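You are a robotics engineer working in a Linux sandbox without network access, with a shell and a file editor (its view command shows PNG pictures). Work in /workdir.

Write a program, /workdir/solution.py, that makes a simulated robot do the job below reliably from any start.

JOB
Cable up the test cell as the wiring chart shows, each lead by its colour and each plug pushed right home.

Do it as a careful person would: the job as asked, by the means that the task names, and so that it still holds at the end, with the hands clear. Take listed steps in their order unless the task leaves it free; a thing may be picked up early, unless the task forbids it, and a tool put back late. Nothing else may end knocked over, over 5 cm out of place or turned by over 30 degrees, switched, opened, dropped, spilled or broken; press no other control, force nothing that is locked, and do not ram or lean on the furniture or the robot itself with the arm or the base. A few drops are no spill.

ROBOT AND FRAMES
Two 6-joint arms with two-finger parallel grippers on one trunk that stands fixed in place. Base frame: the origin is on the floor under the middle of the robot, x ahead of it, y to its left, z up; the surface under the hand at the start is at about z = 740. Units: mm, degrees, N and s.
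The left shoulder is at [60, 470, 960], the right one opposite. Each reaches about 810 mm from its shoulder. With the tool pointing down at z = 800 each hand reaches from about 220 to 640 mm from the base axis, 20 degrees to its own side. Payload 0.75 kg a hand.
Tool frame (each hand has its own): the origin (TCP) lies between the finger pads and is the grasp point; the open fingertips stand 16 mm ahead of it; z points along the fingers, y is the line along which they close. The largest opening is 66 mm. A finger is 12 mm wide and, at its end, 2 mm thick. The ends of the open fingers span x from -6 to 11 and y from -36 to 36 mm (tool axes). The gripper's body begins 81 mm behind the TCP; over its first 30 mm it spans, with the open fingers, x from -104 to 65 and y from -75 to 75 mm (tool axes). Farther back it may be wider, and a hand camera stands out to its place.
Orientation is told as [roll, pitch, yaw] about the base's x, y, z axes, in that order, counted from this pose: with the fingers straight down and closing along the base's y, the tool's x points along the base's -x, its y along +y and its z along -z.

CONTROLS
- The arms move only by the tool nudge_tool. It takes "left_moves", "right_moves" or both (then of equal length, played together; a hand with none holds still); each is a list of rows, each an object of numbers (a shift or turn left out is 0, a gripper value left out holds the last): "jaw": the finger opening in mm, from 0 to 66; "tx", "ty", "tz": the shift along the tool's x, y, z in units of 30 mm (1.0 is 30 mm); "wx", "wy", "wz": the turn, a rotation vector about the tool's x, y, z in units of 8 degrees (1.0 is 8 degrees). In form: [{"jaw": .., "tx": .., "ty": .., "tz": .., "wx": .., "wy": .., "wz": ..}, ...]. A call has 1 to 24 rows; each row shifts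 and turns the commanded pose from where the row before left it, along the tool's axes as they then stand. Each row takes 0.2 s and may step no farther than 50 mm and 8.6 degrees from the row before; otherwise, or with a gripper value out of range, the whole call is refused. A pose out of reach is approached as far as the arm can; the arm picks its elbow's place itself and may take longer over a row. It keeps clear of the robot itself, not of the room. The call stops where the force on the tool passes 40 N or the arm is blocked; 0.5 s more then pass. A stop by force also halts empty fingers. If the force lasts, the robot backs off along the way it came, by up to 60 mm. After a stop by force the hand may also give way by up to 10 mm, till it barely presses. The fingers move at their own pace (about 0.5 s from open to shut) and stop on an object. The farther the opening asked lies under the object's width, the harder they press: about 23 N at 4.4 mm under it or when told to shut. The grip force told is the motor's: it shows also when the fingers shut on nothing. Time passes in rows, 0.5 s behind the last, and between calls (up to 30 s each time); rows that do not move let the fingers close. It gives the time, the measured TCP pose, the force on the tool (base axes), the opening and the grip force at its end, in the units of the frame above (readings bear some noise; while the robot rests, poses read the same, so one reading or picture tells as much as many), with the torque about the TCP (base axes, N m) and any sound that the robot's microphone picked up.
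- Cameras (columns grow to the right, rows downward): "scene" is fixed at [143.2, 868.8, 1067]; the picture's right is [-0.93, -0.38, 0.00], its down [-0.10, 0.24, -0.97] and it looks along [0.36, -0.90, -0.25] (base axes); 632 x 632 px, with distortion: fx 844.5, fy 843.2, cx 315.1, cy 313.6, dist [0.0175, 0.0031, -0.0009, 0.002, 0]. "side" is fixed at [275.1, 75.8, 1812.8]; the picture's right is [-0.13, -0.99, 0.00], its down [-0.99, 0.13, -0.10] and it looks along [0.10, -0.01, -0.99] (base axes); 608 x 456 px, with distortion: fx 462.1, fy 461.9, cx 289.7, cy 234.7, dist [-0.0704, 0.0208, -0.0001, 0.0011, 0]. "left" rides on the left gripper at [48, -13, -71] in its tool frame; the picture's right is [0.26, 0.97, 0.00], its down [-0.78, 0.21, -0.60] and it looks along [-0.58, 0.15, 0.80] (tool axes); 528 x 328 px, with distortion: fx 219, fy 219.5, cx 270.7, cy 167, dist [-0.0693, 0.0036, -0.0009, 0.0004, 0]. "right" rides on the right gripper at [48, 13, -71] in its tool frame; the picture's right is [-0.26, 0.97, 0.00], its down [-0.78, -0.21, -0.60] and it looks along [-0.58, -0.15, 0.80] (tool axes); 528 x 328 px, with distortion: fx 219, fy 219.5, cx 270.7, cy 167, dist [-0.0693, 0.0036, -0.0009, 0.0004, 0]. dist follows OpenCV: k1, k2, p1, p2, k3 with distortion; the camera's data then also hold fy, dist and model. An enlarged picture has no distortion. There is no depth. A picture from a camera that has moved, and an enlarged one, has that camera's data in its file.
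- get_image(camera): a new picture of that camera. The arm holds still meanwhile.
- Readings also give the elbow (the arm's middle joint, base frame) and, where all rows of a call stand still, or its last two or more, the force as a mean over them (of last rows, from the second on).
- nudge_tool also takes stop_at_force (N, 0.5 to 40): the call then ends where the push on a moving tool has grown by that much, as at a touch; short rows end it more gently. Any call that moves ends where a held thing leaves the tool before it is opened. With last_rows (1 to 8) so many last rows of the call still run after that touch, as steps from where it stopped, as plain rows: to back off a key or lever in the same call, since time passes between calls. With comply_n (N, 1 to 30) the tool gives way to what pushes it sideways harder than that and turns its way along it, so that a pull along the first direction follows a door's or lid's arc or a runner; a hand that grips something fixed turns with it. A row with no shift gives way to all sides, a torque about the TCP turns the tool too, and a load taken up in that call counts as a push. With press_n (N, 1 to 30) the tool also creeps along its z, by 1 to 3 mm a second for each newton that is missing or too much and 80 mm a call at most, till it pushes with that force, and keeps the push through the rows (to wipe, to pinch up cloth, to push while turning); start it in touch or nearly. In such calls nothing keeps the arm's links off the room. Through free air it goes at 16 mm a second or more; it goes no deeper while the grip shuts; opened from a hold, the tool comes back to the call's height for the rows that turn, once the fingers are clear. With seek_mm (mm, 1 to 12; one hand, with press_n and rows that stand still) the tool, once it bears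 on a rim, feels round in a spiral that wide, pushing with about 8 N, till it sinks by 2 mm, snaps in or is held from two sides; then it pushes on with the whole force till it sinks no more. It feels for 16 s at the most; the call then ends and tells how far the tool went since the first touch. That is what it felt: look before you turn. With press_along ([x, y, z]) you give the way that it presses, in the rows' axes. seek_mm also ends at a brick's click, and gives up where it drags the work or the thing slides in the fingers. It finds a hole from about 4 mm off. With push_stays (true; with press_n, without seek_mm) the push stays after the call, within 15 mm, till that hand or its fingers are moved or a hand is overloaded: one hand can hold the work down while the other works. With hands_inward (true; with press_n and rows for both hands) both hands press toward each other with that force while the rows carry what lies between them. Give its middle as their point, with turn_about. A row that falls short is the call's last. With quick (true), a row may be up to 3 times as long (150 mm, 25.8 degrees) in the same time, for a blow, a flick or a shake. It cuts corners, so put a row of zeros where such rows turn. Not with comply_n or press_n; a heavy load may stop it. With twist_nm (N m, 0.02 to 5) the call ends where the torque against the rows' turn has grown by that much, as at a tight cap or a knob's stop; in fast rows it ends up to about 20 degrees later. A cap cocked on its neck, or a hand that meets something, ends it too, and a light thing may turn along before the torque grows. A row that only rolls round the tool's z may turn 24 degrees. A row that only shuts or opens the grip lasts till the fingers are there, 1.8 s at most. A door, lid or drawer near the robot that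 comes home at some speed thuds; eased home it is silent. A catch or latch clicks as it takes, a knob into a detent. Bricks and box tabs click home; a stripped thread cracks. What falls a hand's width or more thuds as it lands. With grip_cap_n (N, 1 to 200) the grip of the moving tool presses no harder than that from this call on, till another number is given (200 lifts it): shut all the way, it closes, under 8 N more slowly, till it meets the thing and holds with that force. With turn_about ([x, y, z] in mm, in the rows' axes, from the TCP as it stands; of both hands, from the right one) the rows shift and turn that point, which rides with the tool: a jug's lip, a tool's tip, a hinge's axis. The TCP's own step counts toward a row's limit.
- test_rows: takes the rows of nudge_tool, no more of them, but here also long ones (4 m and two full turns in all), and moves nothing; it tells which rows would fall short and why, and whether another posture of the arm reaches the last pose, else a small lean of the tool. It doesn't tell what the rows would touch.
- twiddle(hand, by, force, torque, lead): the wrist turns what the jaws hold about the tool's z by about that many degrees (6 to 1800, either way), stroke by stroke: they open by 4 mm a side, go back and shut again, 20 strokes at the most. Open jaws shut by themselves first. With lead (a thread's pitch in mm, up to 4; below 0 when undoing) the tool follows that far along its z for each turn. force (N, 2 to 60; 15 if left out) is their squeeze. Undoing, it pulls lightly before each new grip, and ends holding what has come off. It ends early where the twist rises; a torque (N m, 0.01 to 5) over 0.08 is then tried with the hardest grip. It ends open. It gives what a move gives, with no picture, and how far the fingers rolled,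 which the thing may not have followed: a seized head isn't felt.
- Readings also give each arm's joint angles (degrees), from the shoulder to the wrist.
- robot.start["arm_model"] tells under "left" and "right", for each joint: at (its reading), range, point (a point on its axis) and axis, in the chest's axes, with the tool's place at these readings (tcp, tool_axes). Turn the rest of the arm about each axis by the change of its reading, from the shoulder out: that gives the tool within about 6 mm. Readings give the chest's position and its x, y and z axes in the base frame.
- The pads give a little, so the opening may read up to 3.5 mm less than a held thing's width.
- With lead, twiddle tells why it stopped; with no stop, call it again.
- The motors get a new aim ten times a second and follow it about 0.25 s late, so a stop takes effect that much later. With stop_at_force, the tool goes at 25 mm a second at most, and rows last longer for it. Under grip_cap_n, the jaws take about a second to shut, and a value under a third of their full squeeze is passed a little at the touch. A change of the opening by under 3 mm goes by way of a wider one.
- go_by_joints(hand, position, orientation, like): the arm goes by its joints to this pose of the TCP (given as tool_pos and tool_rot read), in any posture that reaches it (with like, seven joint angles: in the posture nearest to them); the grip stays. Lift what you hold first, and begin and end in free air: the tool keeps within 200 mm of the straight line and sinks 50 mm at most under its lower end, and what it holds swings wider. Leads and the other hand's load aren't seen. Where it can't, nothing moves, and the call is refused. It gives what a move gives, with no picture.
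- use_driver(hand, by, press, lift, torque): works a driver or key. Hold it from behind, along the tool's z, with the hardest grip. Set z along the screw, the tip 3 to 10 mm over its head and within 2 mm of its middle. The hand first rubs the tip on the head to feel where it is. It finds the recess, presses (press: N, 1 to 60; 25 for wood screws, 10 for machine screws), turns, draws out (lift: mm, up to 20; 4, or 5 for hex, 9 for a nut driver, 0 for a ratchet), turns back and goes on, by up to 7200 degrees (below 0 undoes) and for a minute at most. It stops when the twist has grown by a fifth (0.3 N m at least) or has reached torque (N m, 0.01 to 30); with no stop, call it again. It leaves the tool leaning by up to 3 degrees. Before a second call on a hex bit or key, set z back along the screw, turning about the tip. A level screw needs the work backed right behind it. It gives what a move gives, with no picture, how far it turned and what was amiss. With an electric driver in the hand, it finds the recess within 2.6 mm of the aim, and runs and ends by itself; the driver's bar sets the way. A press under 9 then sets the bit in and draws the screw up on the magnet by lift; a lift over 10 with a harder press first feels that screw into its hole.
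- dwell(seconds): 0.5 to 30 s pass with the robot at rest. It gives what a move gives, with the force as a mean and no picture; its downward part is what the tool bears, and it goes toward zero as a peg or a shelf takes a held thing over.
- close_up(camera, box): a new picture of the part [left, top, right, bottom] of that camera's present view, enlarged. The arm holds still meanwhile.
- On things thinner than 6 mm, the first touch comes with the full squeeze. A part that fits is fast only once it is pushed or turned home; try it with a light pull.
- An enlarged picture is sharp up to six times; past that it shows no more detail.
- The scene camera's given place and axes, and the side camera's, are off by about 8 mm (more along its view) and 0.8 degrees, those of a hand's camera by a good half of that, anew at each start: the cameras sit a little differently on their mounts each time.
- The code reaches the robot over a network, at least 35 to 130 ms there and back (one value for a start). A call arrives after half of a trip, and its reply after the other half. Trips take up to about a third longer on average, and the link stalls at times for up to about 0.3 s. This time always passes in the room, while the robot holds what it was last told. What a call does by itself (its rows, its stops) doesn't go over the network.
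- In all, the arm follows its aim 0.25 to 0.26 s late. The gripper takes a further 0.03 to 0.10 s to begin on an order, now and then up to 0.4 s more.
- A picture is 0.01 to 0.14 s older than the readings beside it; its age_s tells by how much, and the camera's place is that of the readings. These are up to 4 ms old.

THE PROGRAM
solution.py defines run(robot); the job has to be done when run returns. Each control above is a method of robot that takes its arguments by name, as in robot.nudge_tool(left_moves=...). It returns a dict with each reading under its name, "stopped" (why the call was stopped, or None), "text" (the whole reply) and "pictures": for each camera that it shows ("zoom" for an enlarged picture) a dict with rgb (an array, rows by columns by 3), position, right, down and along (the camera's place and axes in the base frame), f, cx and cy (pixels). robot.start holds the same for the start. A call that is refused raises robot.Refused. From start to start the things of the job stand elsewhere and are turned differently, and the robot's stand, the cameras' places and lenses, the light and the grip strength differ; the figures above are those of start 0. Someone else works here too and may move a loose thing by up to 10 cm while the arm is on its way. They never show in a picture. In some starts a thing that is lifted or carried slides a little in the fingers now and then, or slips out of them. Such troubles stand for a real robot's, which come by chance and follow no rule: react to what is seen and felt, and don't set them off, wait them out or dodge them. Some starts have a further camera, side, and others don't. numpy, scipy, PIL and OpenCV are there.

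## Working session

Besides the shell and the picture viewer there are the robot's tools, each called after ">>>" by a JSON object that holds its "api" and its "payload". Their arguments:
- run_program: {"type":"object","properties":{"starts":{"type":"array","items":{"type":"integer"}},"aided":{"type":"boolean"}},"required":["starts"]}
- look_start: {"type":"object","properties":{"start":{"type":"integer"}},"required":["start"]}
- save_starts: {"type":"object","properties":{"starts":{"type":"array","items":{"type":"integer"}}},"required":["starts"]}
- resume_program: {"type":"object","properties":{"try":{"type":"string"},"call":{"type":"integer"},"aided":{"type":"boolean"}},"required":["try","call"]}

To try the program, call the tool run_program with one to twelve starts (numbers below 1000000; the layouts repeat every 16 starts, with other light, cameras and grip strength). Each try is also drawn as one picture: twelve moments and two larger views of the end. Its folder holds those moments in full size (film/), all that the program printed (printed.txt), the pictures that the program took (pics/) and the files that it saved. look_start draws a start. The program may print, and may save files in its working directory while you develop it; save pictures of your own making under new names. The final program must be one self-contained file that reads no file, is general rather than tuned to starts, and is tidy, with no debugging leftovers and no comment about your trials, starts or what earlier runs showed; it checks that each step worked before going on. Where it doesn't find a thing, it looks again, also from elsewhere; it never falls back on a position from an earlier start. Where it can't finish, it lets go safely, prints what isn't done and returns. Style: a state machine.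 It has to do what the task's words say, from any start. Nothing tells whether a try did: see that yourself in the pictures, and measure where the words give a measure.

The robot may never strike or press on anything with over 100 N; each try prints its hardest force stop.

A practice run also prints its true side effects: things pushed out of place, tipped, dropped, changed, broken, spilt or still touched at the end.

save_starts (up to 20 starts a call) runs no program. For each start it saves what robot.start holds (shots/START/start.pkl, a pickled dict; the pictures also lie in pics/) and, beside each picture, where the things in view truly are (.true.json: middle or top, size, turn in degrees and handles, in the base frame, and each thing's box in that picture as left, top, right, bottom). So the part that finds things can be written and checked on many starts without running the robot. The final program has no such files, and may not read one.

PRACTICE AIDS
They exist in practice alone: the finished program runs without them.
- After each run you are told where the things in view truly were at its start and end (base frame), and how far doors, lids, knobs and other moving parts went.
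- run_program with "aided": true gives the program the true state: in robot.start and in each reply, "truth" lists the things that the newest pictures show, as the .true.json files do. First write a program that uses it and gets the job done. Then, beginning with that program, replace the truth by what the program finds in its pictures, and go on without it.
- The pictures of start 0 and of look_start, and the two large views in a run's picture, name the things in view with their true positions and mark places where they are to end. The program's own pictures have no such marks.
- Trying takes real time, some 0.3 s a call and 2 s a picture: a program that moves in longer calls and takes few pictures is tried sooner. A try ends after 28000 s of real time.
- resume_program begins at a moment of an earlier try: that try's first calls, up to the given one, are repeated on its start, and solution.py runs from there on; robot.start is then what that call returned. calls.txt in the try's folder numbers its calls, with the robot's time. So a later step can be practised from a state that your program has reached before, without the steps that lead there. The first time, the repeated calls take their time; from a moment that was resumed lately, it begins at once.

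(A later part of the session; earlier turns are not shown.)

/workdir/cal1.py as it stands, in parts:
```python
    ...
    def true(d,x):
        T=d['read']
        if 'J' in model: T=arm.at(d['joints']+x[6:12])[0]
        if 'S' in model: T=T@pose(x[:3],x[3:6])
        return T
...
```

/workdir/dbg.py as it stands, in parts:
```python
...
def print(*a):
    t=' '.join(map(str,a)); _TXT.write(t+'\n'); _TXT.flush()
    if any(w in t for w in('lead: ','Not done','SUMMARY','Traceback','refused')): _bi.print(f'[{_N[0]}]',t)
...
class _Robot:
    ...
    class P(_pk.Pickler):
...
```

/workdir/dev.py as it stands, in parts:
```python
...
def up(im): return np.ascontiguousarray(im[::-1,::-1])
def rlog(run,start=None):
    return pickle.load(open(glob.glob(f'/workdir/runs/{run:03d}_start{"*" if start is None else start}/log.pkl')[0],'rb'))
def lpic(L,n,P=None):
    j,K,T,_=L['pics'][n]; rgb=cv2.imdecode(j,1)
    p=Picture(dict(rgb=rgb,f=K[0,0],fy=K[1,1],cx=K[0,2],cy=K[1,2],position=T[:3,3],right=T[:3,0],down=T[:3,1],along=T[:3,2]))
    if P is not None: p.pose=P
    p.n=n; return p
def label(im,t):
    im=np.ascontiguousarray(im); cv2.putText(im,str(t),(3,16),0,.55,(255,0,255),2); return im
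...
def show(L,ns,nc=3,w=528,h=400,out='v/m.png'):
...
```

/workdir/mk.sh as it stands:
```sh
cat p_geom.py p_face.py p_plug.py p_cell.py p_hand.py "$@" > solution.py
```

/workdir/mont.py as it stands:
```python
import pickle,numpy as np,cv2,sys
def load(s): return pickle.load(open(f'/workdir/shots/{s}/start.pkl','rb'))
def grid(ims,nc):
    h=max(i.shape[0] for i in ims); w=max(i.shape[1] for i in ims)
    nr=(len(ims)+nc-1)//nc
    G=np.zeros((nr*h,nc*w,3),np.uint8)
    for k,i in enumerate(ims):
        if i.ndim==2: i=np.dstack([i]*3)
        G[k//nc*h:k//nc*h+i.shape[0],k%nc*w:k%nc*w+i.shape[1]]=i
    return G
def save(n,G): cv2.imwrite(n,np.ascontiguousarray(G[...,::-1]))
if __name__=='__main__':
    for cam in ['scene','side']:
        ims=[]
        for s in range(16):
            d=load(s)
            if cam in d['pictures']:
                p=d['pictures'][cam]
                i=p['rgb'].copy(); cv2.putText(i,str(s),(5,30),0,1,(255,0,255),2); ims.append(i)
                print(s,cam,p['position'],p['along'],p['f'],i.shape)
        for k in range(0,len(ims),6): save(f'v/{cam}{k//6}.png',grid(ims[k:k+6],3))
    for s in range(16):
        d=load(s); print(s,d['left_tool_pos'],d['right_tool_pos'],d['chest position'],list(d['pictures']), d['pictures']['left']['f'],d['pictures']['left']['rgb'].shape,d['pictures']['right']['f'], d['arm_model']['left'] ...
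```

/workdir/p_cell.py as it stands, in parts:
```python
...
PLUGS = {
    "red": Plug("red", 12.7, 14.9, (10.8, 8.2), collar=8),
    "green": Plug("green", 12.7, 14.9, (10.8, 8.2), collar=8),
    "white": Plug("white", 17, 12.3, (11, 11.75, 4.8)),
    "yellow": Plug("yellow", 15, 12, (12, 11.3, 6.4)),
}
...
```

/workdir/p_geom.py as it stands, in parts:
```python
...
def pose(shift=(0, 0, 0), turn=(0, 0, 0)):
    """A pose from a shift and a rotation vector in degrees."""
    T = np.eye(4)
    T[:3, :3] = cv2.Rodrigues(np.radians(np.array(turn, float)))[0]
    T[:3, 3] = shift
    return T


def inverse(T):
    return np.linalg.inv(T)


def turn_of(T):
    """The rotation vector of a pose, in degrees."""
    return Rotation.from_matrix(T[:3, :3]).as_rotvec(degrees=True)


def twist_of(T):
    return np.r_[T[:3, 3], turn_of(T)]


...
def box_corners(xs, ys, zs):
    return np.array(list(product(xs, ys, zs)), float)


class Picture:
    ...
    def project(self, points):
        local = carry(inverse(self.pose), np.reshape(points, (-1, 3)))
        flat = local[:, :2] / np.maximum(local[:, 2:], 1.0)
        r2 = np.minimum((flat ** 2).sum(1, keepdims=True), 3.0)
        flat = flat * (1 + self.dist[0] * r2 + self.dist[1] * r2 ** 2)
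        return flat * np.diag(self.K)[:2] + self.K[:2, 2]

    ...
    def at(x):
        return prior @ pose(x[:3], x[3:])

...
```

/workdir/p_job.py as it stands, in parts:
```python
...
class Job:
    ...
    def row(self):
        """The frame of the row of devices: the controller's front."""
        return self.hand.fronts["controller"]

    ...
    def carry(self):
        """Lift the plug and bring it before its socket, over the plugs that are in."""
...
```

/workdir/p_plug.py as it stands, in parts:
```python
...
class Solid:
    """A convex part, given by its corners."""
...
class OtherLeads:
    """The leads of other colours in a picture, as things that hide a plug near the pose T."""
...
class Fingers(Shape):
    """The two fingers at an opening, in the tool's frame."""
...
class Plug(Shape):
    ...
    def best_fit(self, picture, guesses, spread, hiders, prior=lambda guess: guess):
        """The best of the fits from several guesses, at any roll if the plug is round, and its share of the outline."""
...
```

```bash
cd /workdir; cat p_face.py; cat > seat1.py <<'E'
from dev import *
import collections
R=collections.defaultdict(list)
for d in sorted(glob.glob('runs/02[5-9]_*')+glob.glob('runs/030_*')):
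    try: L=pickle.load(open(d+'/log.pkl','rb'))
    except Exception as e: continue
    for t,n,k in L['log']:
        if t=='plug' and k['state']=='check':
            s=twist_of(inverse(k['mouth'])@k['T']); R[(k['colour'],round(k['mouth'][1,3]>130) if k['colour'] in('red','green') else round(k['mouth'][1,3]<-140))].append((s,d,n,k['share']))
for key,v in sorted(R.items()):
    a=np.array([x[0] for x in v]); print(key,len(v),a.mean(0),a.std(0)); print('    ',np.sort(a[:,0]).round(1))
E
python3 seat1.py
```

```text
# ---------------------------------------------------------------------------------------------
# Device fronts: drawn from their lettering and found by matching that drawing
# ---------------------------------------------------------------------------------------------

# Advance, left edge and right edge of each capital, in hundredths of the letter height.
PLAIN = {"A": (97, 0, 97), "B": (97, 12, 89), "C": (105, 7, 99), "E": (97, 12, 91), "G": (113, 7, 102),
         "H": (105, 12, 93), "I": (40, 13, 27), "K": (97, 12, 95), "L": (81, 12, 76), "M": (121, 12, 109),
         "N": (105, 12, 93), "O": (113, 7, 106), "P": (97, 12, 89), "R": (105, 12, 98), "S": (97, 7, 90),
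         "T": (89, 3, 85), "W": (137, 1, 137), " ": (40, 0, 0)}
BOLD = {"A": (105, 4, 101), "B": (105, 10, 98), "E": (97, 10, 91), "L": (89, 10, 84), "N": (105, 10, 95),
        "O": (113, 6, 107), "P": (97, 10, 92), "S": (97, 4, 91), "T": (89, 2, 87), "U": (105, 9, 96),
        "1": (81, 9, 55), "2": (81, 5, 75)}
KERNING = {"TA": -11, "AT": -11, "TO": -3, "P ": -3, "L ": -5}
SOCKET_SIZE = {"round": (9.95, 9.95), "usb": (13.9, 6.28), "lan": (13.3, 8.63), "spare": (13.6, 9.71)}
SOCKET_RIM = 0.8
DRAWN = 12  # pixels per mm of a drawing


def letter_mask(letter, width, height, stroke):
    """A capital of that size in pixels, 0 to 1."""
    thin = np.zeros((400, 400), np.uint8)
    cv2.putText(thin, letter, (40, 300), cv2.FONT_HERSHEY_SIMPLEX, 10, 255, 1)
    rows, cols = np.nonzero(thin)
    line = np.ones((round(height), round(width)), np.uint8)
    edge = (stroke - 1) / 2
    cols = edge + (cols - cols.min()) / max(np.ptp(cols), 1) * (line.shape[1] - stroke)
    rows = edge + (rows - rows.min()) / np.ptp(rows) * (line.shape[0] - stroke)
    line[rows.round().astype(int), cols.round().astype(int)] = 0
    return np.clip(stroke / 2 + 0.5 - cv2.distanceTransform(line, cv2.DIST_L2, 5), 0, 1)


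class Front:
    """The front of a device. Its frame: x into the device, y left, z up, origin in the middle at socket height.

    shades: grey of the housing and of the print. words: (text, font, middle y, base line z, height).
    sockets: name -> (y, kind).
    """

    def __init__(self, width, shades, words, sockets):
        self.width, self.sockets = width, sockets
        self.half = np.array([width / 2, 36.0])
        self.drawing = np.full(np.round(2 * DRAWN * self.half[::-1]).astype(int), shades[0], np.float32)
        self.marks = []  # (y, z, half width, half height) of the pieces that are matched one by one
        for word in words:
            self._write(*word, shades[1])
        for y, kind in sockets.values():
            self._draw_socket(y, kind)
        self.marks = np.array(self.marks)

    def _paint(self, mask, y, z, shade):
        middle = (self.half - (y, z)) * DRAWN - np.array(mask.shape[::-1]) / 2
        cover = cv2.warpAffine(mask.astype(np.float32), np.c_[np.eye(2), middle], self.drawing.shape[::-1])
        self.drawing += cover * (shade - self.drawing)

    def _write(self, text, font, y, z, height, shade):
        steps = [font[c][0] + KERNING.get(text[i:i + 2], 0) for i, c in enumerate(text)]
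        starts = np.cumsum([0] + steps[:-1]) - sum(steps) / 2
        stroke = (0.2 if font is BOLD else 0.125) * height
        for letter, start in zip(text, starts):
            left, right = (start + np.array(font[letter][1:])) * height / 100
            if right > left:
                place = (y - (left + right) / 2, z + height / 2)
                self._paint(letter_mask(letter, *(DRAWN * np.array([right - left, height, stroke]))), *place, shade)
                self.marks.append((*place, max(right - left, 0.6 * height) / 2 + 0.8, height / 2 + 1.0))

    def _draw_socket(self, y, kind):
        width, height = SOCKET_SIZE[kind]
        u, v = np.abs(np.mgrid[-150:151, -150:151][::-1]) / DRAWN
        outside = np.hypot(u, v) - width / 2 if kind == "round" else np.maximum(u - width / 2, v - height / 2)
        self._paint(np.clip(0.5 - (outside - SOCKET_RIM / 2) * DRAWN, 0, 1), y, 0, 140)
        self._paint(np.clip(0.5 - (outside + SOCKET_RIM / 2) * DRAWN, 0, 1), y, 0, 25)
        for side in (-1, 1):
            for level in (-1, 1):
                self.marks.append((y + side * width / 3, level * height / 3, width / 6 + 1.5, height / 6 + 1.5))

    def outline(self):
        return box_corners([0], [-self.half[0], self.half[0]], [-self.half[1], self.half[1]])

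    def _scaled(self, scale, blur):
        """The drawing at that many pixels per mm, with its middle pixel on the origin."""
        soft = cv2.GaussianBlur(self.drawing, (0, 0), blur * DRAWN)
        reach = np.floor(self.half * scale).astype(int)
        back = np.c_[np.eye(2) * DRAWN / scale, (self.half - reach / scale) * DRAWN - 0.5]
        return cv2.warpAffine(soft, back, 2 * reach + 1, flags=cv2.WARP_INVERSE_MAP | cv2.INTER_LINEAR,
                              borderMode=cv2.BORDER_REPLICATE), reach

    @staticmethod
    def _head_on(picture, grey, T, scale, reach):
        """An enlarged picture, redrawn as a head-on view of the plane of a front at T."""
        local = inverse(picture.pose) @ T
        grid = np.array([[-1 / scale, 0, reach[0] / scale], [0, -1 / scale, reach[1] / scale], [0, 0, 1]])
        return cv2.warpPerspective(grey, picture.K @ local[:3, 1:] @ grid, 2 * np.asarray(reach) + 1,
                                   flags=cv2.WARP_INVERSE_MAP | cv2.INTER_LINEAR, borderMode=cv2.BORDER_REPLICATE)

    def search(self, picture, guess, slack, headings=(0,)):
        """The best match of the whole front within slack (mm along x, y, z) of the guess, and its score."""
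        def detail(image):
            image = np.log(image + 15)
            return cv2.GaussianBlur(image, (0, 0), 0.8) - cv2.GaussianBlur(image, (0, 0), 4)

        drawing, reach = self._scaled(1, 0.5)
        drawing = detail(drawing)[4:-4, 4:-4]
        margin = np.array(slack[1:], int)
        distance = np.linalg.norm(guess[:3, 3] - picture.eye)
        grey = cv2.GaussianBlur(picture.grey, (0, 0), max(0.3, 0.4 * picture.f / distance))
        steps = int(np.ceil(slack[0] / (0.035 * distance)))
        best = (-1, guess)
        for depth in np.linspace(-slack[0], slack[0], 2 * steps + 1):
            for heading in headings:
                for roll in (-6, -3, 0, 3, 6):
                    T = guess @ pose((depth, 0, 0), (0, 0, heading)) @ pose(turn=(roll, 0, 0))
                    view = detail(self._head_on(picture, grey, T, 1, reach - 4 + margin))
                    _, score, _, at = cv2.minMaxLoc(cv2.matchTemplate(view, drawing, cv2.TM_CCOEFF_NORMED))
                    if score > best[0]:
                        best = (score, T @ pose((0, *(margin - at))))
        return best[1], best[0]

    def match(self, picture, T, slack, hiders):
        """The marks that show within slack mm of where T puts them: their numbers and their pixels."""
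        sharpness = picture.f / np.linalg.norm(T[:3, 3] - picture.eye)
        scale = min(1.3 * sharpness, 6.0, 25 / slack)
        blur = max(0.7 / scale, 0.06 * slack)
        drawing, reach = self._scaled(scale, np.hypot(blur, 0.6 / sharpness))
        room = int(np.ceil(slack * scale)) + 1
        grey = cv2.GaussianBlur(picture.grey, (0, 0), blur * sharpness)
        view = self._head_on(picture, grey, T, scale, reach + room)
        shown = np.ones(len(self.marks), bool)
        for corner in ((-1, -1), (-1, 1), (1, -1), (1, 1)):
            points = carry(T, np.c_[np.zeros(len(shown)), self.marks[:, :2] + 0.7 * self.marks[:, 2:] * corner])
            shown &= picture.shows(points, hiders)
        numbers, places = [], []
        for n in np.nonzero(shown)[0]:
            mark = self.marks[n]
            low = np.maximum(np.round(reach - (mark[:2] + mark[2:]) * scale), 0).astype(int)
            high = np.minimum(np.round(reach - (mark[:2] - mark[2:]) * scale), 2 * reach).astype(int) + 1
            piece = drawing[low[1]:high[1], low[0]:high[0]]
            around = view[low[1]:high[1] + 2 * room, low[0]:high[0] + 2 * room]
            scores = cv2.matchTemplate(around, piece, cv2.TM_CCOEFF_NORMED)
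            _, score, _, (col, row) = cv2.minMaxLoc(scores)
            if score < 0.72 or not (0 < col < 2 * room and 0 < row < 2 * room):
                continue
            if around[row:row + piece.shape[0], col:col + piece.shape[1]].std() < 0.15 * piece.std():
                continue
            shift = (col + peak_offset(*scores[row, col - 1:col + 2]), row + peak_offset(*scores[row - 1:row + 2, col]))
            numbers.append(n)
            places.append((0, *(mark[:2] - (np.array(shift) - room) / scale)))
        return np.array(numbers, int), picture.project(carry(T, np.reshape(places, (-1, 3))))

    def shows_empty(self, picture, T, name):
        """Whether the picture shows the whole rim of a socket."""
        y, z = self.marks[self.match(picture, T, 1.5, ())[0], :2].T
        return (np.hypot(y - self.sockets[name][0], z) < 8).sum() == 4

    def refine(self, picture, guess, spread, slacks=(4, 2, 1, 0.7), hiders=(), about=0.0):
        """The pose that fits the marks in the picture, and the marks that agree with it.

        The guess is held with that spread about the point of the front at y = about.
        """
        T = guess
        pivot = pose((0, about, 0))
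        noise = np.hypot(0.08 * picture.f / np.linalg.norm((guess @ pivot)[:3, 3] - picture.eye), 0.15)
        for slack in slacks:
            numbers, pixels = self.match(picture, T, slack, hiders)
            if len(numbers) < 3:
                return guess, numbers[:0]
            points = np.c_[np.zeros(len(numbers)), self.marks[numbers, :2] - (about, 0)]

            def errors(P):
                return (picture.project(carry(P, points)) - pixels).ravel() / noise

            T = fit_pose(errors, T @ pivot, guess @ pivot, spread)[0] @ inverse(pivot)
        return T, numbers[np.hypot(*errors(T @ pivot).reshape(-1, 2).T) < 3.5]Traceback (most recent call last):
  File "/workdir/seat1.py", line 9, in <module>
    s=twist_of(inverse(k['mouth'])@k['T']); R[(k['colour'],round(k['mouth'][1,3]>130) if k['colour'] in('red','green') else round(k['mouth'][1,3]<-140))].append((s,d,n,k['share']))
                                                           ~~~~~^^^^^^^^^^^^^^^^^^^^^
TypeError: type numpy.bool doesn't define __round__ method
```

```bash
cd /workdir; python3 -c "
from dev import *
L=rlog(30,3)
show(L,[311,317,640,641,643,644],3,600,450)
"
```

```text
(no output)
```

View /workdir/v/m.png

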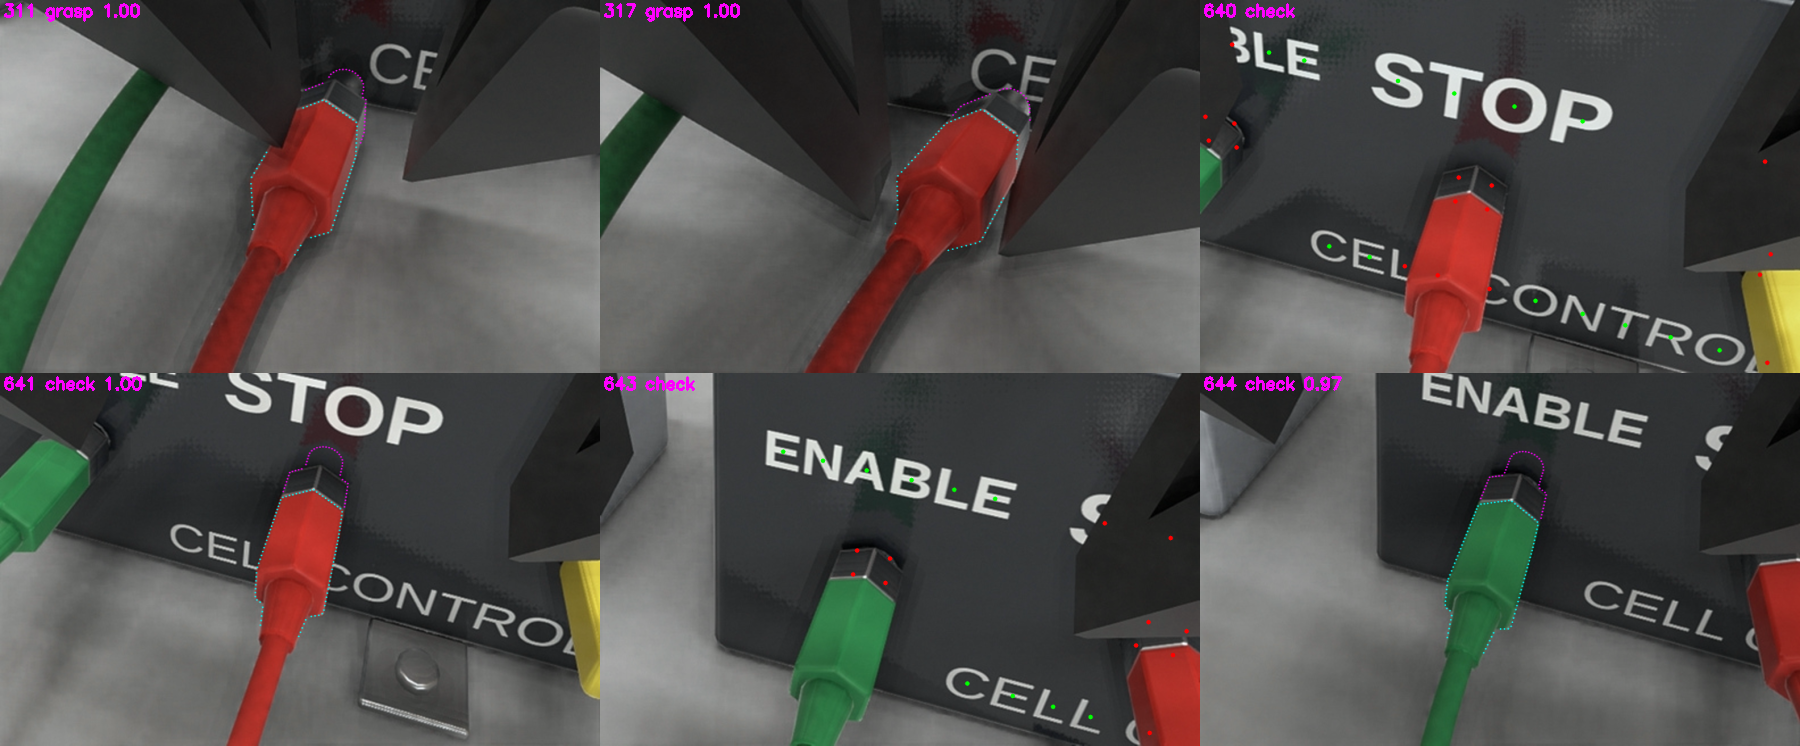

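```bash
cd /workdir; sed -i "s/round(k\['mouth'\]\[1,3\]>130)/int(k['mouth'][1,3]>130)/; s/round(k\['mouth'\]\[1,3\]<-140)/int(k['mouth'][1,3]<-140)/" seat1.py; python3 seat1.py
```

```text
('green', 0) 38 [-0.8  -0.17  0.25 -1.8   1.13  0.25] [0.51 0.09 0.19 5.45 0.74 0.7 ]
     [-2.6 -1.6 -1.6 -1.5 -1.4 -1.3 -1.3 -1.2 -1.2 -1.1 -1.1 -1.  -0.9 -0.9 -0.9 -0.8 -0.8 -0.8 -0.7 -0.6 -0.6 -0.5 -0.5 -0.5 -0.5 -0.5 -0.4 -0.4 -0.4 -0.4 -0.4 -0.4 -0.4 -0.3 -0.2 -0.2 -0.2 -0.1]
('green', 1) 38 [-0.19 -0.01 -0.42  0.27  1.32  0.58] [0.56 0.11 0.16 1.85 0.59 0.49]
     [-2.2 -1.3 -1.  -0.9 -0.9 -0.7 -0.6 -0.6 -0.6 -0.5 -0.4 -0.4 -0.3 -0.3 -0.2 -0.2 -0.1 -0.1 -0.1 -0.1 -0.1  0.   0.   0.   0.1  0.2  0.2  0.2  0.2  0.2  0.3  0.3  0.3  0.3  0.3  0.4  0.6  0.8]
('red', 0) 38 [-1.44 -0.09  0.66 -1.36  1.39  0.07] [0.44 0.13 0.21 3.52 0.87 0.57]
     [-2.8 -2.2 -2.1 -1.9 -1.9 -1.9 -1.8 -1.8 -1.8 -1.8 -1.7 -1.7 -1.6 -1.6 -1.6 -1.6 -1.6 -1.4 -1.4 -1.4 -1.3 -1.3 -1.3 -1.3 -1.2 -1.2 -1.2 -1.1 -1.1 -1.1 -1.  -0.9 -0.9 -0.9 -0.9 -0.8 -0.8 -0.7]
('red', 1) 38 [ 0.11 -0.06 -0.65 -0.6   1.94  0.27] [0.44 0.07 0.14 1.39 0.61 0.27]
     [-0.8 -0.7 -0.5 -0.5 -0.5 -0.4 -0.4 -0.4 -0.4 -0.4 -0.3 -0.2 -0.2 -0.1  0.1  0.1  0.1  0.2  0.2  0.2  0.2  0.3  0.3  0.4  0.4  0.4  0.5  0.5  0.5  0.5  0.5  0.5  0.5  0.6  0.7  0.7  0.7  0.7]
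('white', 0) 39 [-0.3   0.18 -0.41  0.14  0.66  0.15] [0.6  0.27 0.21 0.42 0.6  0.51]
     [-2.2 -2.  -1.7 -1.1 -1.  -0.9 -0.7 -0.6 -0.5 -0.5 -0.4 -0.4 -0.3 -0.3 -0.2 -0.2 -0.2 -0.2 -0.2 -0.2 -0.2 -0.2 -0.1 -0.1 -0.  -0.   0.   0.1  0.1  0.1  0.2  0.2  0.2  0.2  0.3  0.3  0.3  0.3  0.4]
('white', 1) 39 [-0.89  0.31 -0.21 -0.06  1.46 -0.25] [1.68 0.12 0.15 0.84 4.43 1.36]
     [-10.9  -1.7  -1.5  -1.4  -1.3  -1.2  -1.2  -1.   -0.9  -0.9  -0.8  -0.8  -0.8  -0.7  -0.6  -0.6  -0.6  -0.6  -0.6  -0.5  -0.5  -0.5  -0.5  -0.5  -0.5  -0.5  -0.4  -0.4  -0.4  -0.3  -0.3  -0.3  -0.3
  -0.2  -0.2  -0.2  -0.2  -0.1   0. ]
('yellow', 0) 38 [ 0.04 -0.04 -0.38 -0.14  0.28  0.54] [0.37 0.16 0.23 0.61 0.68 0.54]
     [-1.  -0.7 -0.6 -0.4 -0.4 -0.4 -0.3 -0.3 -0.2 -0.2 -0.2 -0.1 -0.1 -0.1 -0.1 -0.   0.1  0.1  0.1  0.1  0.1  0.2  0.2  0.2  0.2  0.2  0.3  0.3  0.3  0.4  0.4  0.4  0.4  0.5  0.5  0.5  0.6  0.6]
('yellow', 1) 39 [ 0.44  0.42 -0.72  0.48  0.55 -0.55] [0.41 0.11 0.2  0.53 0.55 0.65]
     [-0.7 -0.5 -0.5 -0.3 -0.2  0.   0.   0.   0.2  0.4  0.4  0.4  0.4  0.4  0.5  0.5  0.5  0.5  0.5  0.6  0.6  0.6  0.6  0.6  0.6  0.6  0.7  0.7  0.7  0.7  0.7  0.7  0.7  0.8  0.8  0.8  0.9  0.9  1. ]
```

```bash
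cd /workdir; cat > seat2.py <<'E'
from dev import *
import collections
R=collections.defaultdict(list)
for d in sorted(glob.glob('runs/02[5-9]_*')+glob.glob('runs/030_*')):
    try: L=pickle.load(open(d+'/log.pkl','rb'))
    except Exception as e: continue
    last=None
    for t,n,k in L['log']:
        if t=='front': last=k
        if t=='plug' and k['state']=='check':
            S=inverse(k['mouth']); P=S@k['T']; e=carry(S,k['pic']['pose'][:3,3]); p=carry(P,(-8,0,0)); ray=p-e
            x=p[0]-p[2]*ray[0]/ray[2]+8
            p=P[:3,3]; ray=p-e;  x0=p[0]-p[2]*ray[0]/ray[2]
            R[(k['colour'],int(k['mouth'][1,3]>130) if k['colour'] in('red','green') else int(k['mouth'][1,3]<-140))].append(((x0,x),d,n,k['share'],len(last['marks'])))
for key,v in sorted(R.items()):
    a=np.array([x[0] for x in v]); print(key,len(v),np.median(a,0),a.std(0)); print('    ',np.sort(a[:,0]).round(1))
    for x in sorted(v,key=lambda x:x[0][0])[:3]: print('        ',np.round(x[0],2),x[1:])
E
python3 seat2.py
```

```text
('green', 0) 38 [-0.42 -0.29] [0.59 0.63]
     [-2.4 -1.4 -1.4 -1.3 -1.3 -1.2 -1.2 -1.2 -0.9 -0.8 -0.8 -0.8 -0.8 -0.7 -0.7 -0.7 -0.6 -0.6 -0.4 -0.4 -0.3 -0.3 -0.3 -0.3 -0.2 -0.2 -0.2 -0.1 -0.1 -0.1 -0.1 -0.1 -0.   0.   0.1  0.1  0.2  0.9]
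         [-2.36 -2.42] ('runs/030_start3', 644, np.float64(0.9743589743589743), 10)
         [-1.44 -1.26] ('runs/028_start22', 358, np.float64(0.9821428571428571), 10)
         [-1.39 -1.09] ('runs/025_start16', 373, np.float64(0.9380530973451328), 10)
('green', 1) 38 [-0.61 -0.31] [0.54 0.56]
     [-2.3 -1.5 -1.5 -1.4 -1.3 -1.2 -1.2 -1.1 -1.  -1.  -0.9 -0.9 -0.8 -0.7 -0.7 -0.7 -0.7 -0.6 -0.6 -0.6 -0.4 -0.4 -0.4 -0.3 -0.3 -0.3 -0.2 -0.2 -0.2 -0.2 -0.2 -0.2 -0.2 -0.1 -0.1 -0.1  0.2  0.3]
         [-2.31 -2.1 ] ('runs/025_start20', 417, np.float64(0.9655172413793104), 15)
         [-1.52 -1.43] ('runs/029_start41', 355, np.float64(0.990909090909091), 15)
         [-1.46 -1.35] ('runs/029_start39', 386, np.float64(0.9910714285714286), 15)
('red', 0) 38 [-0.73 -0.58] [0.38 0.41]
     [-1.8 -1.4 -1.3 -1.3 -1.2 -1.1 -1.1 -1.1 -1.  -1.  -0.9 -0.8 -0.8 -0.8 -0.8 -0.8 -0.8 -0.7 -0.7 -0.7 -0.7 -0.7 -0.7 -0.7 -0.6 -0.5 -0.5 -0.4 -0.4 -0.4 -0.3 -0.3 -0.3 -0.3 -0.2 -0.2 -0.2 -0.2]
         [-1.77 -1.61] ('runs/029_start41', 349, np.float64(0.9908256880733946), 13)
         [-1.43 -1.34] ('runs/028_start31', 348, np.float64(0.9572649572649573), 13)
         [-1.34 -1.24] ('runs/025_start16', 370, np.float64(0.9642857142857143), 13)
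('red', 1) 38 [-0.43 -0.15] [0.45 0.47]
     [-1.5 -1.4 -1.2 -1.2 -1.2 -1.1 -1.1 -1.1 -1.  -1.  -1.  -1.  -0.9 -0.9 -0.7 -0.6 -0.6 -0.5 -0.5 -0.4 -0.4 -0.4 -0.3 -0.3 -0.3 -0.3 -0.3 -0.2 -0.2 -0.2 -0.2 -0.2 -0.1 -0.1 -0.1  0.   0.   0.2]
         [-1.53 -1.33] ('runs/025_start18', 507, np.float64(0.991304347826087), 11)
         [-1.42 -1.18] ('runs/025_start23', 362, np.float64(0.99), 11)
         [-1.25 -1.01] ('runs/028_start34', 438, np.float64(1.0), 11)
('white', 0) 39 [-0.69 -0.43] [0.48 0.49]
     [-2.2 -2.  -1.7 -1.4 -1.3 -1.3 -1.3 -1.1 -1.  -0.9 -0.8 -0.8 -0.8 -0.8 -0.7 -0.7 -0.7 -0.7 -0.7 -0.7 -0.7 -0.6 -0.6 -0.5 -0.5 -0.4 -0.4 -0.4 -0.4 -0.4 -0.3 -0.3 -0.3 -0.3 -0.3 -0.2 -0.2 -0.2 -0.2]
         [-2.2  -2.16] ('runs/028_start34', 540, np.float64(0.22608695652173913), 7)
         [-1.99 -1.98] ('runs/025_start18', 518, np.float64(0.2066115702479339), 7)
         [-1.73 -1.67] ('runs/028_start25', 365, np.float64(1.0), 7)
('white', 1) 39 [-0.71 -0.61] [1.76 1.06]
     [-11.7  -1.9  -1.8  -1.6  -1.5  -1.4  -1.4  -1.3  -1.1  -1.1  -1.   -0.9  -0.9  -0.8  -0.8  -0.8  -0.7  -0.7  -0.7  -0.7  -0.7  -0.7  -0.7  -0.6  -0.6  -0.6  -0.6  -0.6  -0.6  -0.6  -0.6  -0.5  -0.5
  -0.5  -0.5  -0.5  -0.5  -0.4  -0.1]
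         [-11.69  -6.83] ('runs/028_start34', 488, np.float64(0.47058823529411764), 9)
         [-1.86 -1.88] ('runs/029_start50', 380, np.float64(1.0), 9)
         [-1.79 -1.63] ('runs/029_start43', 379, np.float64(1.0), 9)
('yellow', 0) 38 [-0.24 -0.15] [0.43 0.43]
     [-1.6 -1.3 -1.2 -1.2 -1.1 -0.8 -0.8 -0.7 -0.7 -0.5 -0.5 -0.4 -0.4 -0.3 -0.3 -0.3 -0.3 -0.3 -0.2 -0.2 -0.2 -0.2 -0.2 -0.1 -0.1 -0.1 -0.1 -0.1 -0.  -0.  -0.   0.   0.   0.1  0.1  0.1  0.1  0.1]
         [-1.58 -1.35] ('runs/028_start34', 591, np.float64(1.0), 10)
         [-1.28 -1.2 ] ('runs/029_start37', 395, np.float64(1.0), 11)
         [-1.25 -1.21] ('runs/025_start18', 578, np.float64(1.0), 8)
('yellow', 1) 39 [-0.14 -0.02] [0.41 0.41]
     [-1.8 -1.3 -1.  -0.8 -0.7 -0.7 -0.6 -0.6 -0.4 -0.4 -0.4 -0.4 -0.3 -0.3 -0.3 -0.2 -0.2 -0.2 -0.2 -0.1 -0.1 -0.1 -0.1 -0.1 -0.1 -0.1 -0.1 -0.1 -0.1 -0.  -0.  -0.  -0.  -0.   0.   0.   0.1  0.1  0.3]
         [-1.84 -1.68] ('runs/029_start39', 366, np.float64(1.0), 7)
         [-1.29 -1.1 ] ('runs/025_start18', 512, np.float64(1.0), 7)
         [-1.05 -0.95] ('runs/028_start30', 386, np.float64(1.0), 7)
```

```bash
cd /workdir; ls shots | head -30; python3 -c "
import json,glob
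f=glob.glob('shots/0/pics/*side.true.json')[0]
d=json.load(open(f)); print(json.dumps(d)[:3000])"; cat res.py; cat until.py; cat drop.py
```

```text
0
1
10
11
12
13
14
15
2
3
4
5
6
7
8
9
{"time_s": 0.0, "things": [{"name": "red lead", "centre": [357.0, 366.0, 743.0], "corners": [[470.0, 329.0, 748.0], [352.0, 454.0, 742.0], [269.0, 345.0, 742.0], [412.0, 261.0, 748.0]], "top_z": 748.0, "box": [122, 230, 202, 299]}, {"name": "red plug", "centre": [487.0, 315.0, 747.0], "size": [13.0, 15.0, 49.0], "yaw": -130.0, "tilt": 90, "foot_top_z": [740.0, 755.0]}, {"name": "red plug", "centre": [429.0, 246.0, 747.0], "size": [13.0, 15.0, 49.0], "yaw": -130.0, "tilt": 90, "foot_top_z": [740.0, 755.0]}, {"name": "green lead", "centre": [361.0, 183.0, 743.0], "corners": [[479.0, 180.0, 748.0], [337.0, 266.0, 742.0], [280.0, 148.0, 742.0], [443.0, 97.0, 748.0]], "top_z": 748.0, "box": [198, 205, 274, 285]}, {"name": "green plug", "centre": [500.0, 170.0, 747.0], "size": [13.0, 15.0, 49.0], "yaw": -114.0, "tilt": 90, "foot_top_z": [740.0, 755.0], "box": [231, 179, 240, 197]}, {"name": "green plug", "centre": [464.0, 88.0, 747.0], "size": [13.0, 15.0, 49.0], "yaw": -114.0, "tilt": 90, "foot_top_z": [740.0, 755.0], "box": [268, 189, 277, 210]}, {"name": "white lead", "centre": [326.0, -5.0, 743.0], "corners": [[444.0, 7.0, 746.0], [292.0, 75.0, 742.0], [251.0, -50.0, 742.0], [419.0, -79.0, 746.0]], "top_z": 746.0, "box": [280, 204, 357, 288]}, {"name": "white plug", "centre": [466.0, 1.0, 746.0], "size": [17.0, 12.0, 49.0], "yaw": -106.0, "tilt": 90, "foot_top_z": [740.0, 752.0], "box": [305, 183, 312, 204]}, {"name": "white plug", "centre": [441.0, -85.0, 746.0], "size": [17.0, 12.0, 49.0], "yaw": -106.0, "tilt": 90, "foot_top_z": [740.0, 752.0], "box": [342, 188, 351, 209]}, {"name": "yellow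 lead", "centre": [278.0, -182.0, 743.0], "corners": [[392.0, -214.0, 746.0], [281.0, -96.0, 742.0], [195.0, -205.0, 742.0], [337.0, -285.0, 746.0]], "top_z": 746.0, "box": [359, 222, 433, 298]}, {"name": "yellow plug", "centre": [410.0, -228.0, 746.0], "size": [15.0, 12.0, 50.0], "yaw": -128.0, "tilt": 90, "foot_top_z": [740.0, 752.0], "box": [402, 199, 408, 209]}, {"name": "yellow plug", "centre": [355.0, -299.0, 746.0], "size": [15.0, 12.0, 50.0], "yaw": -128.0, "tilt": 90, "foot_top_z": [740.0, 752.0]}]}
# usage: res.py RUN START CALL [extra.py ...]  -> builds solution.py that resumes from the state saved at that call
import sys,glob,pickle,base64,os
run,start,n=map(int,sys.argv[1:4])
L=pickle.load(open(glob.glob(f'/workdir/runs/{run:03d}_start{start}/log.pkl')[0],'rb'))
name,blob=L['snaps'][n]
open('/workdir/_res.py','w').write(f'\n_RESUME=({n},{name!r},{base64.b64encode(blob)!r})\n')
os.system('cd /workdir && sh mk.sh p_job.py dbg.py _res.py '+' '.join(sys.argv[4:])); print('resumes at',name)
_UNTIL=lambda job,s: s in('choose',)

# fault injection: let the plug fall once per socket at a chosen stage
_STAGE={}; _DONE=set()
def _stage(job):
    if job.socket not in _STAGE:
        _STAGE[job.socket]=('mid','sight','align','push','push')[(len(_STAGE)+int(abs(job.robot.start['left_tool_pos'][0])*10))%5]
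    return None if job.socket in _DONE else _STAGE[job.socket]
def _drop(job,st):
    _DONE.add(job.socket); print(f'DROP {job.lead.colour} {job.socket} at {st}')
    job.hand.set_jaw(34); job.hand.set_jaw(0)
def _inj(name):
    f=getattr(Job,name)
    def g(self):
        if _stage(self)==name: _drop(self,name)
        return f(self)
    g.__name__=name; setattr(Job,name,g)
for _n in('sight','align','push'): _inj(_n)
_ostep=Hand.step
def _nstep(H,target,*a,**k):
    job=_J[0]
    if _S[0]=='carry' and H.tool[2,3]>790 and _stage(job)=='mid':
        _ostep(H,moved(H.tool,gap_between(H.tool,target)*0.6),*a,**k); _drop(job,'mid'); return True
    return _ostep(H,target,*a,**k)
Hand.step=_nstep
```

```bash
cd /workdir; cat > seat3.py <<'E'
from dev import *
import collections
out=[]
for d in sorted(glob.glob('runs/029_*')+glob.glob('runs/030_*')+glob.glob('runs/025_start20')):
    L=pickle.load(open(d+'/log.pkl','rb'))
    last=None; row=[]
    for t,n,k in L['log']:
        if t=='front': last=k
        if t=='plug' and k['state']=='check' and k['share']>.74:
            P=PLUGS[k['colour']]; M=k['mouth']; hid=Fingers(k['gap']).at(k['tool'])+[Solid(carry(M, box_corners([0, 40], [-25, 25], [-25, 25])))]
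            r=[]
            for pic,sp in ((k['pic'],(4,.5,.5,10 if P.round else 2,2,1.5)),(last['pic'],(4,.5,.5,10 if P.round else 2,2,1.5)),(last['pic'],(4,.05,.05,10 if P.round else 2,2,1.5))):
                p=lpic(L,pic['n'],pic['pose'])
                T,s=P.best_fit(p,[M@pose((x,0,0)) for x in (0,-4,-8)],sp,hid+[OtherLeads(p,P.colour,M)])
                S=inverse(M); Q=S@T; e=carry(S,p.eye); q=Q[:3,3]; ray=q-e; r.append(q[0]-q[2]*ray[0]/ray[2])
            row.append(r); out.append((d,k['colour'],M[1,3],r))
    print(d[5:]); print(np.array(row).T.round(1))
pickle.dump(out,open('seat3.pkl','wb'))
a=np.array([o[3] for o in out]); print(a.mean(0),a.std(0))
E
time python3 seat3.py
```

```text
025_start20
[[-0.2 -1.5 -1.3 -0.7 -0.7 -0.6 -2.3 -0.5]
 [-0.2 -1.5 -1.2 -0.4 -0.4 -0.6 -2.3 -0.4]
 [ 0.4 -1.5 -1.3 -0.2 -0.1 -0.3 -2.3 -0.4]]
029_start32
[[-0.1 -0.7 -0.3 -0.  -0.6 -1.1 -0.7  0.3]
 [-0.  -0.4 -0.2  0.1 -0.4 -1.  -0.7 -0.1]
 [ 0.5 -0.4 -0.5  0.4 -0.5 -1.  -0.7 -0.1]]
029_start36
[[-0.1 -0.6 -0.8 -0.3 -0.5 -0.4 -0.7 -0.6]
 [-0.1 -0.5 -0.7 -0.1 -0.5 -0.3 -0.7 -0.6]
 [ 0.5 -0.5 -0.8  0.  -0.4 -0.3 -0.5 -0.8]]
029_start37
[[-0.8 -0.9 -0.6 -0.2 -0.8 -0.8 -0.3 -1.3]
 [-0.6 -0.7 -0.5  0.  -0.9 -0.7 -0.2 -1.5]
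 [-0.8 -0.7 -0.6 -0.2 -1.  -0.7 -0.6 -0.8]]
029_start38
[[-0.7 -0.7 -0.1 -0.1  0.  -0.5 -1.1 -0.1]
 [-0.6 -0.6  0.  -0.1  0.  -0.4 -1.1 -0.1]
 [-0.8 -0.5 -0.  -0.1  0.7 -0.4 -1.1  0.4]]
029_start39
[[-1.8 -1.  -0.8 -1.3 -0.3 -0.4 -1.3 -0.3]
 [-1.3 -1.  -0.7 -0.3 -0.5 -0.2 -1.2 -0.1]
 [-1.4 -1.  -0.7 -0.4 -0.3 -0.2 -1.1 -0.2]]
029_start40
[[-0.3 -0.7 -1.  -0.1 -0.7 -0.4  0.  -1. ]
 [-0.3 -0.6 -0.8 -0.2 -0.7 -0.4 -0.  -0.9]
 [ 0.4 -0.6 -0.9 -0.2 -0.9 -0.4 -0.1 -1.1]]
029_start41
[[-1.7 -0.3 -1.4 -0.3 -0.1 -0.6 -0.4 -0.2]
 [-1.6 -0.1 -1.3 -0.3 -0.1 -0.7 -0.4  0.1]
 [-1.6  0.  -1.4 -0.4  0.6 -0.7 -0.7  0.3]]
029_start43
[[-0.6 -0.6 -0.1 -0.8 -0.3 -1.8 -0.3  0.2]
 [-0.4 -0.6 -0.1 -0.6 -0.4 -1.6 -0.3  0. ]
 [-0.7 -0.6 -0.  -0.6  0.3 -1.7  0.   0.2]]
029_start47
[[-1.1 -1.3 -0.1 -0.2 -0.4 -0.7 -0.3 -0.8]
 [-1.  -1.2 -0.  -0.2 -0.4 -0.6 -0.2 -0.7]
 [-1.  -1.2 -0.3 -0.5  0.3 -0.6  0.1 -0.8]]
029_start49
[[ 0.  -0.6 -0.7 -0.2 -0.8 -0.6 -1.1 -0. ]
 [-0.1 -0.5 -0.6 -0.1 -0.6 -0.5 -1.   0.1]
 [ 0.7 -0.5 -0.7  0.  -0.7 -0.5 -1.2 -0.2]]
029_start50
[[-1.1 -0.1  0.2 -0.1  0.1 -1.9 -0.7  0. ]
 [-1.  -0.2 -0.2 -0.1  0.1 -1.8 -0.6  0. ]
 [-1.1 -0.1 -0.2 -0.2  0.3 -1.8 -0.6  0.2]]
029_start66
[[-0.2 -0.6 -0.7 -0.1 -0.1 -0.7 -0.6 -0.7]
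 [-0.5 -0.7 -0.6 -0.1 -0.1 -0.7 -0.7 -0.6]
 [-0.5 -0.6 -0.6 -0.3  0.4 -0.7 -0.8 -0.5]]
030_start0
[[-0.7 -0.8 -0.6 -0.3  0.  -0.6 -0.7 -0.4]
 [-0.6 -0.6 -0.7 -0.1  0.  -0.5 -0.6 -0.3]
 [-0.6 -0.6 -0.8 -0.3  0.4 -0.5 -0.7 -0.3]]
030_start10
[[-0.8  0.  -0.8 -0.3 -0.1 -0.5 -0.2 -0.1]
 [-0.7 -0.  -0.8 -0.2  0.  -0.4 -0.1 -0.1]
 [-0.7 -0.  -1.  -0.4  0.4 -0.4  0.1 -0.3]]
030_start13
[[-0.9  0.  -0.2 -1.  -0.1 -0.7 -0.8 -0.3]
 [-0.7  0.1 -0.2 -1.2 -0.2 -0.6 -0.7 -0. ]
 [-0.7  0.1 -0.2 -1.2  0.4 -0.6 -0.8  0.1]]
030_start14
[[-0.7 -0.  -1.1 -0.6  0.3 -1.6 -0.2  0.1]
 [-0.6 -0.1 -0.9 -1.2  0.2 -1.5 -0.1  0.2]
 [-0.6 -0.1 -1.  -1.3  0.7 -1.5  0.1  0.4]]
030_start3
[[-0.2 -0.9 -0.5  0.1 -0.2 -2.4 -0.3 -0.2]
 [-0.  -0.9 -0.3  0.3 -0.1 -2.2 -0.2 -0. ]
 [ 0.4 -0.9 -0.6  0.5 -0.1 -2.3 -0.2 -0.1]]
030_start7
[[-0.4 -0.5 -1.3 -0.2 -0.4 -1.2 -0.2 -1. ]
 [-0.4 -0.5 -1.2 -0.2 -0.1 -1.1  0.  -1.1]
 [-0.7 -0.4 -1.2  0.1 -0.8 -1.  -0.1 -1.1]]
[-0.56 -0.49 -0.46] [0.49 0.47 0.57]
real	0m13.790s
user	0m13.696s
sys	0m0.682s
```

```bash
cd /workdir; cat > seat4.py <<'E'
from dev import *
ims=[]
for run,st,idx in ((25,20,6),(30,3,5),(29,32,7),(29,41,2),(29,50,5),(29,43,5),(30,13,1),(29,41,0),(29,39,0),(30,10,4),(30,14,5),(29,36,3)):
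    L=rlog(run,st); ks=[k for t,n,k in L['log'] if t=='plug' and k['state']=='check' and k['share']>.74]; k=ks[idx]
    p=lpic(L,k['pic']['n'],k['pic']['pose']); M=k['mouth']
    S=inverse(M); Q=S@k['T']; e=carry(S,p.eye); q=Q[:3,3]; ray=q-e; x=q[0]-q[2]*ray[0]/ray[2]
    c=p.project(carry(M,(-5,0,3)))[0]; sh=p.f/np.linalg.norm(M[:3,3]-p.eye)
    w=int(40*sh); im=cv2.getRectSubPix(p.rgb,(w,w),tuple(map(float,c))); im=cv2.resize(im,(400,400),interpolation=cv2.INTER_CUBIC)
    im=(255*(im/255.)**0.6).astype(np.uint8)
    ims.append(label(up(im),f'{run}/{st} {k["colour"]} y{M[1,3]:.0f} {x:.1f} p{turn_of(Q)[1]:.1f} y{turn_of(Q)[2]:.1f}'))
save('v/m.png',grid(ims,4))
E
python3 seat4.py
```

```text
(no output)
```

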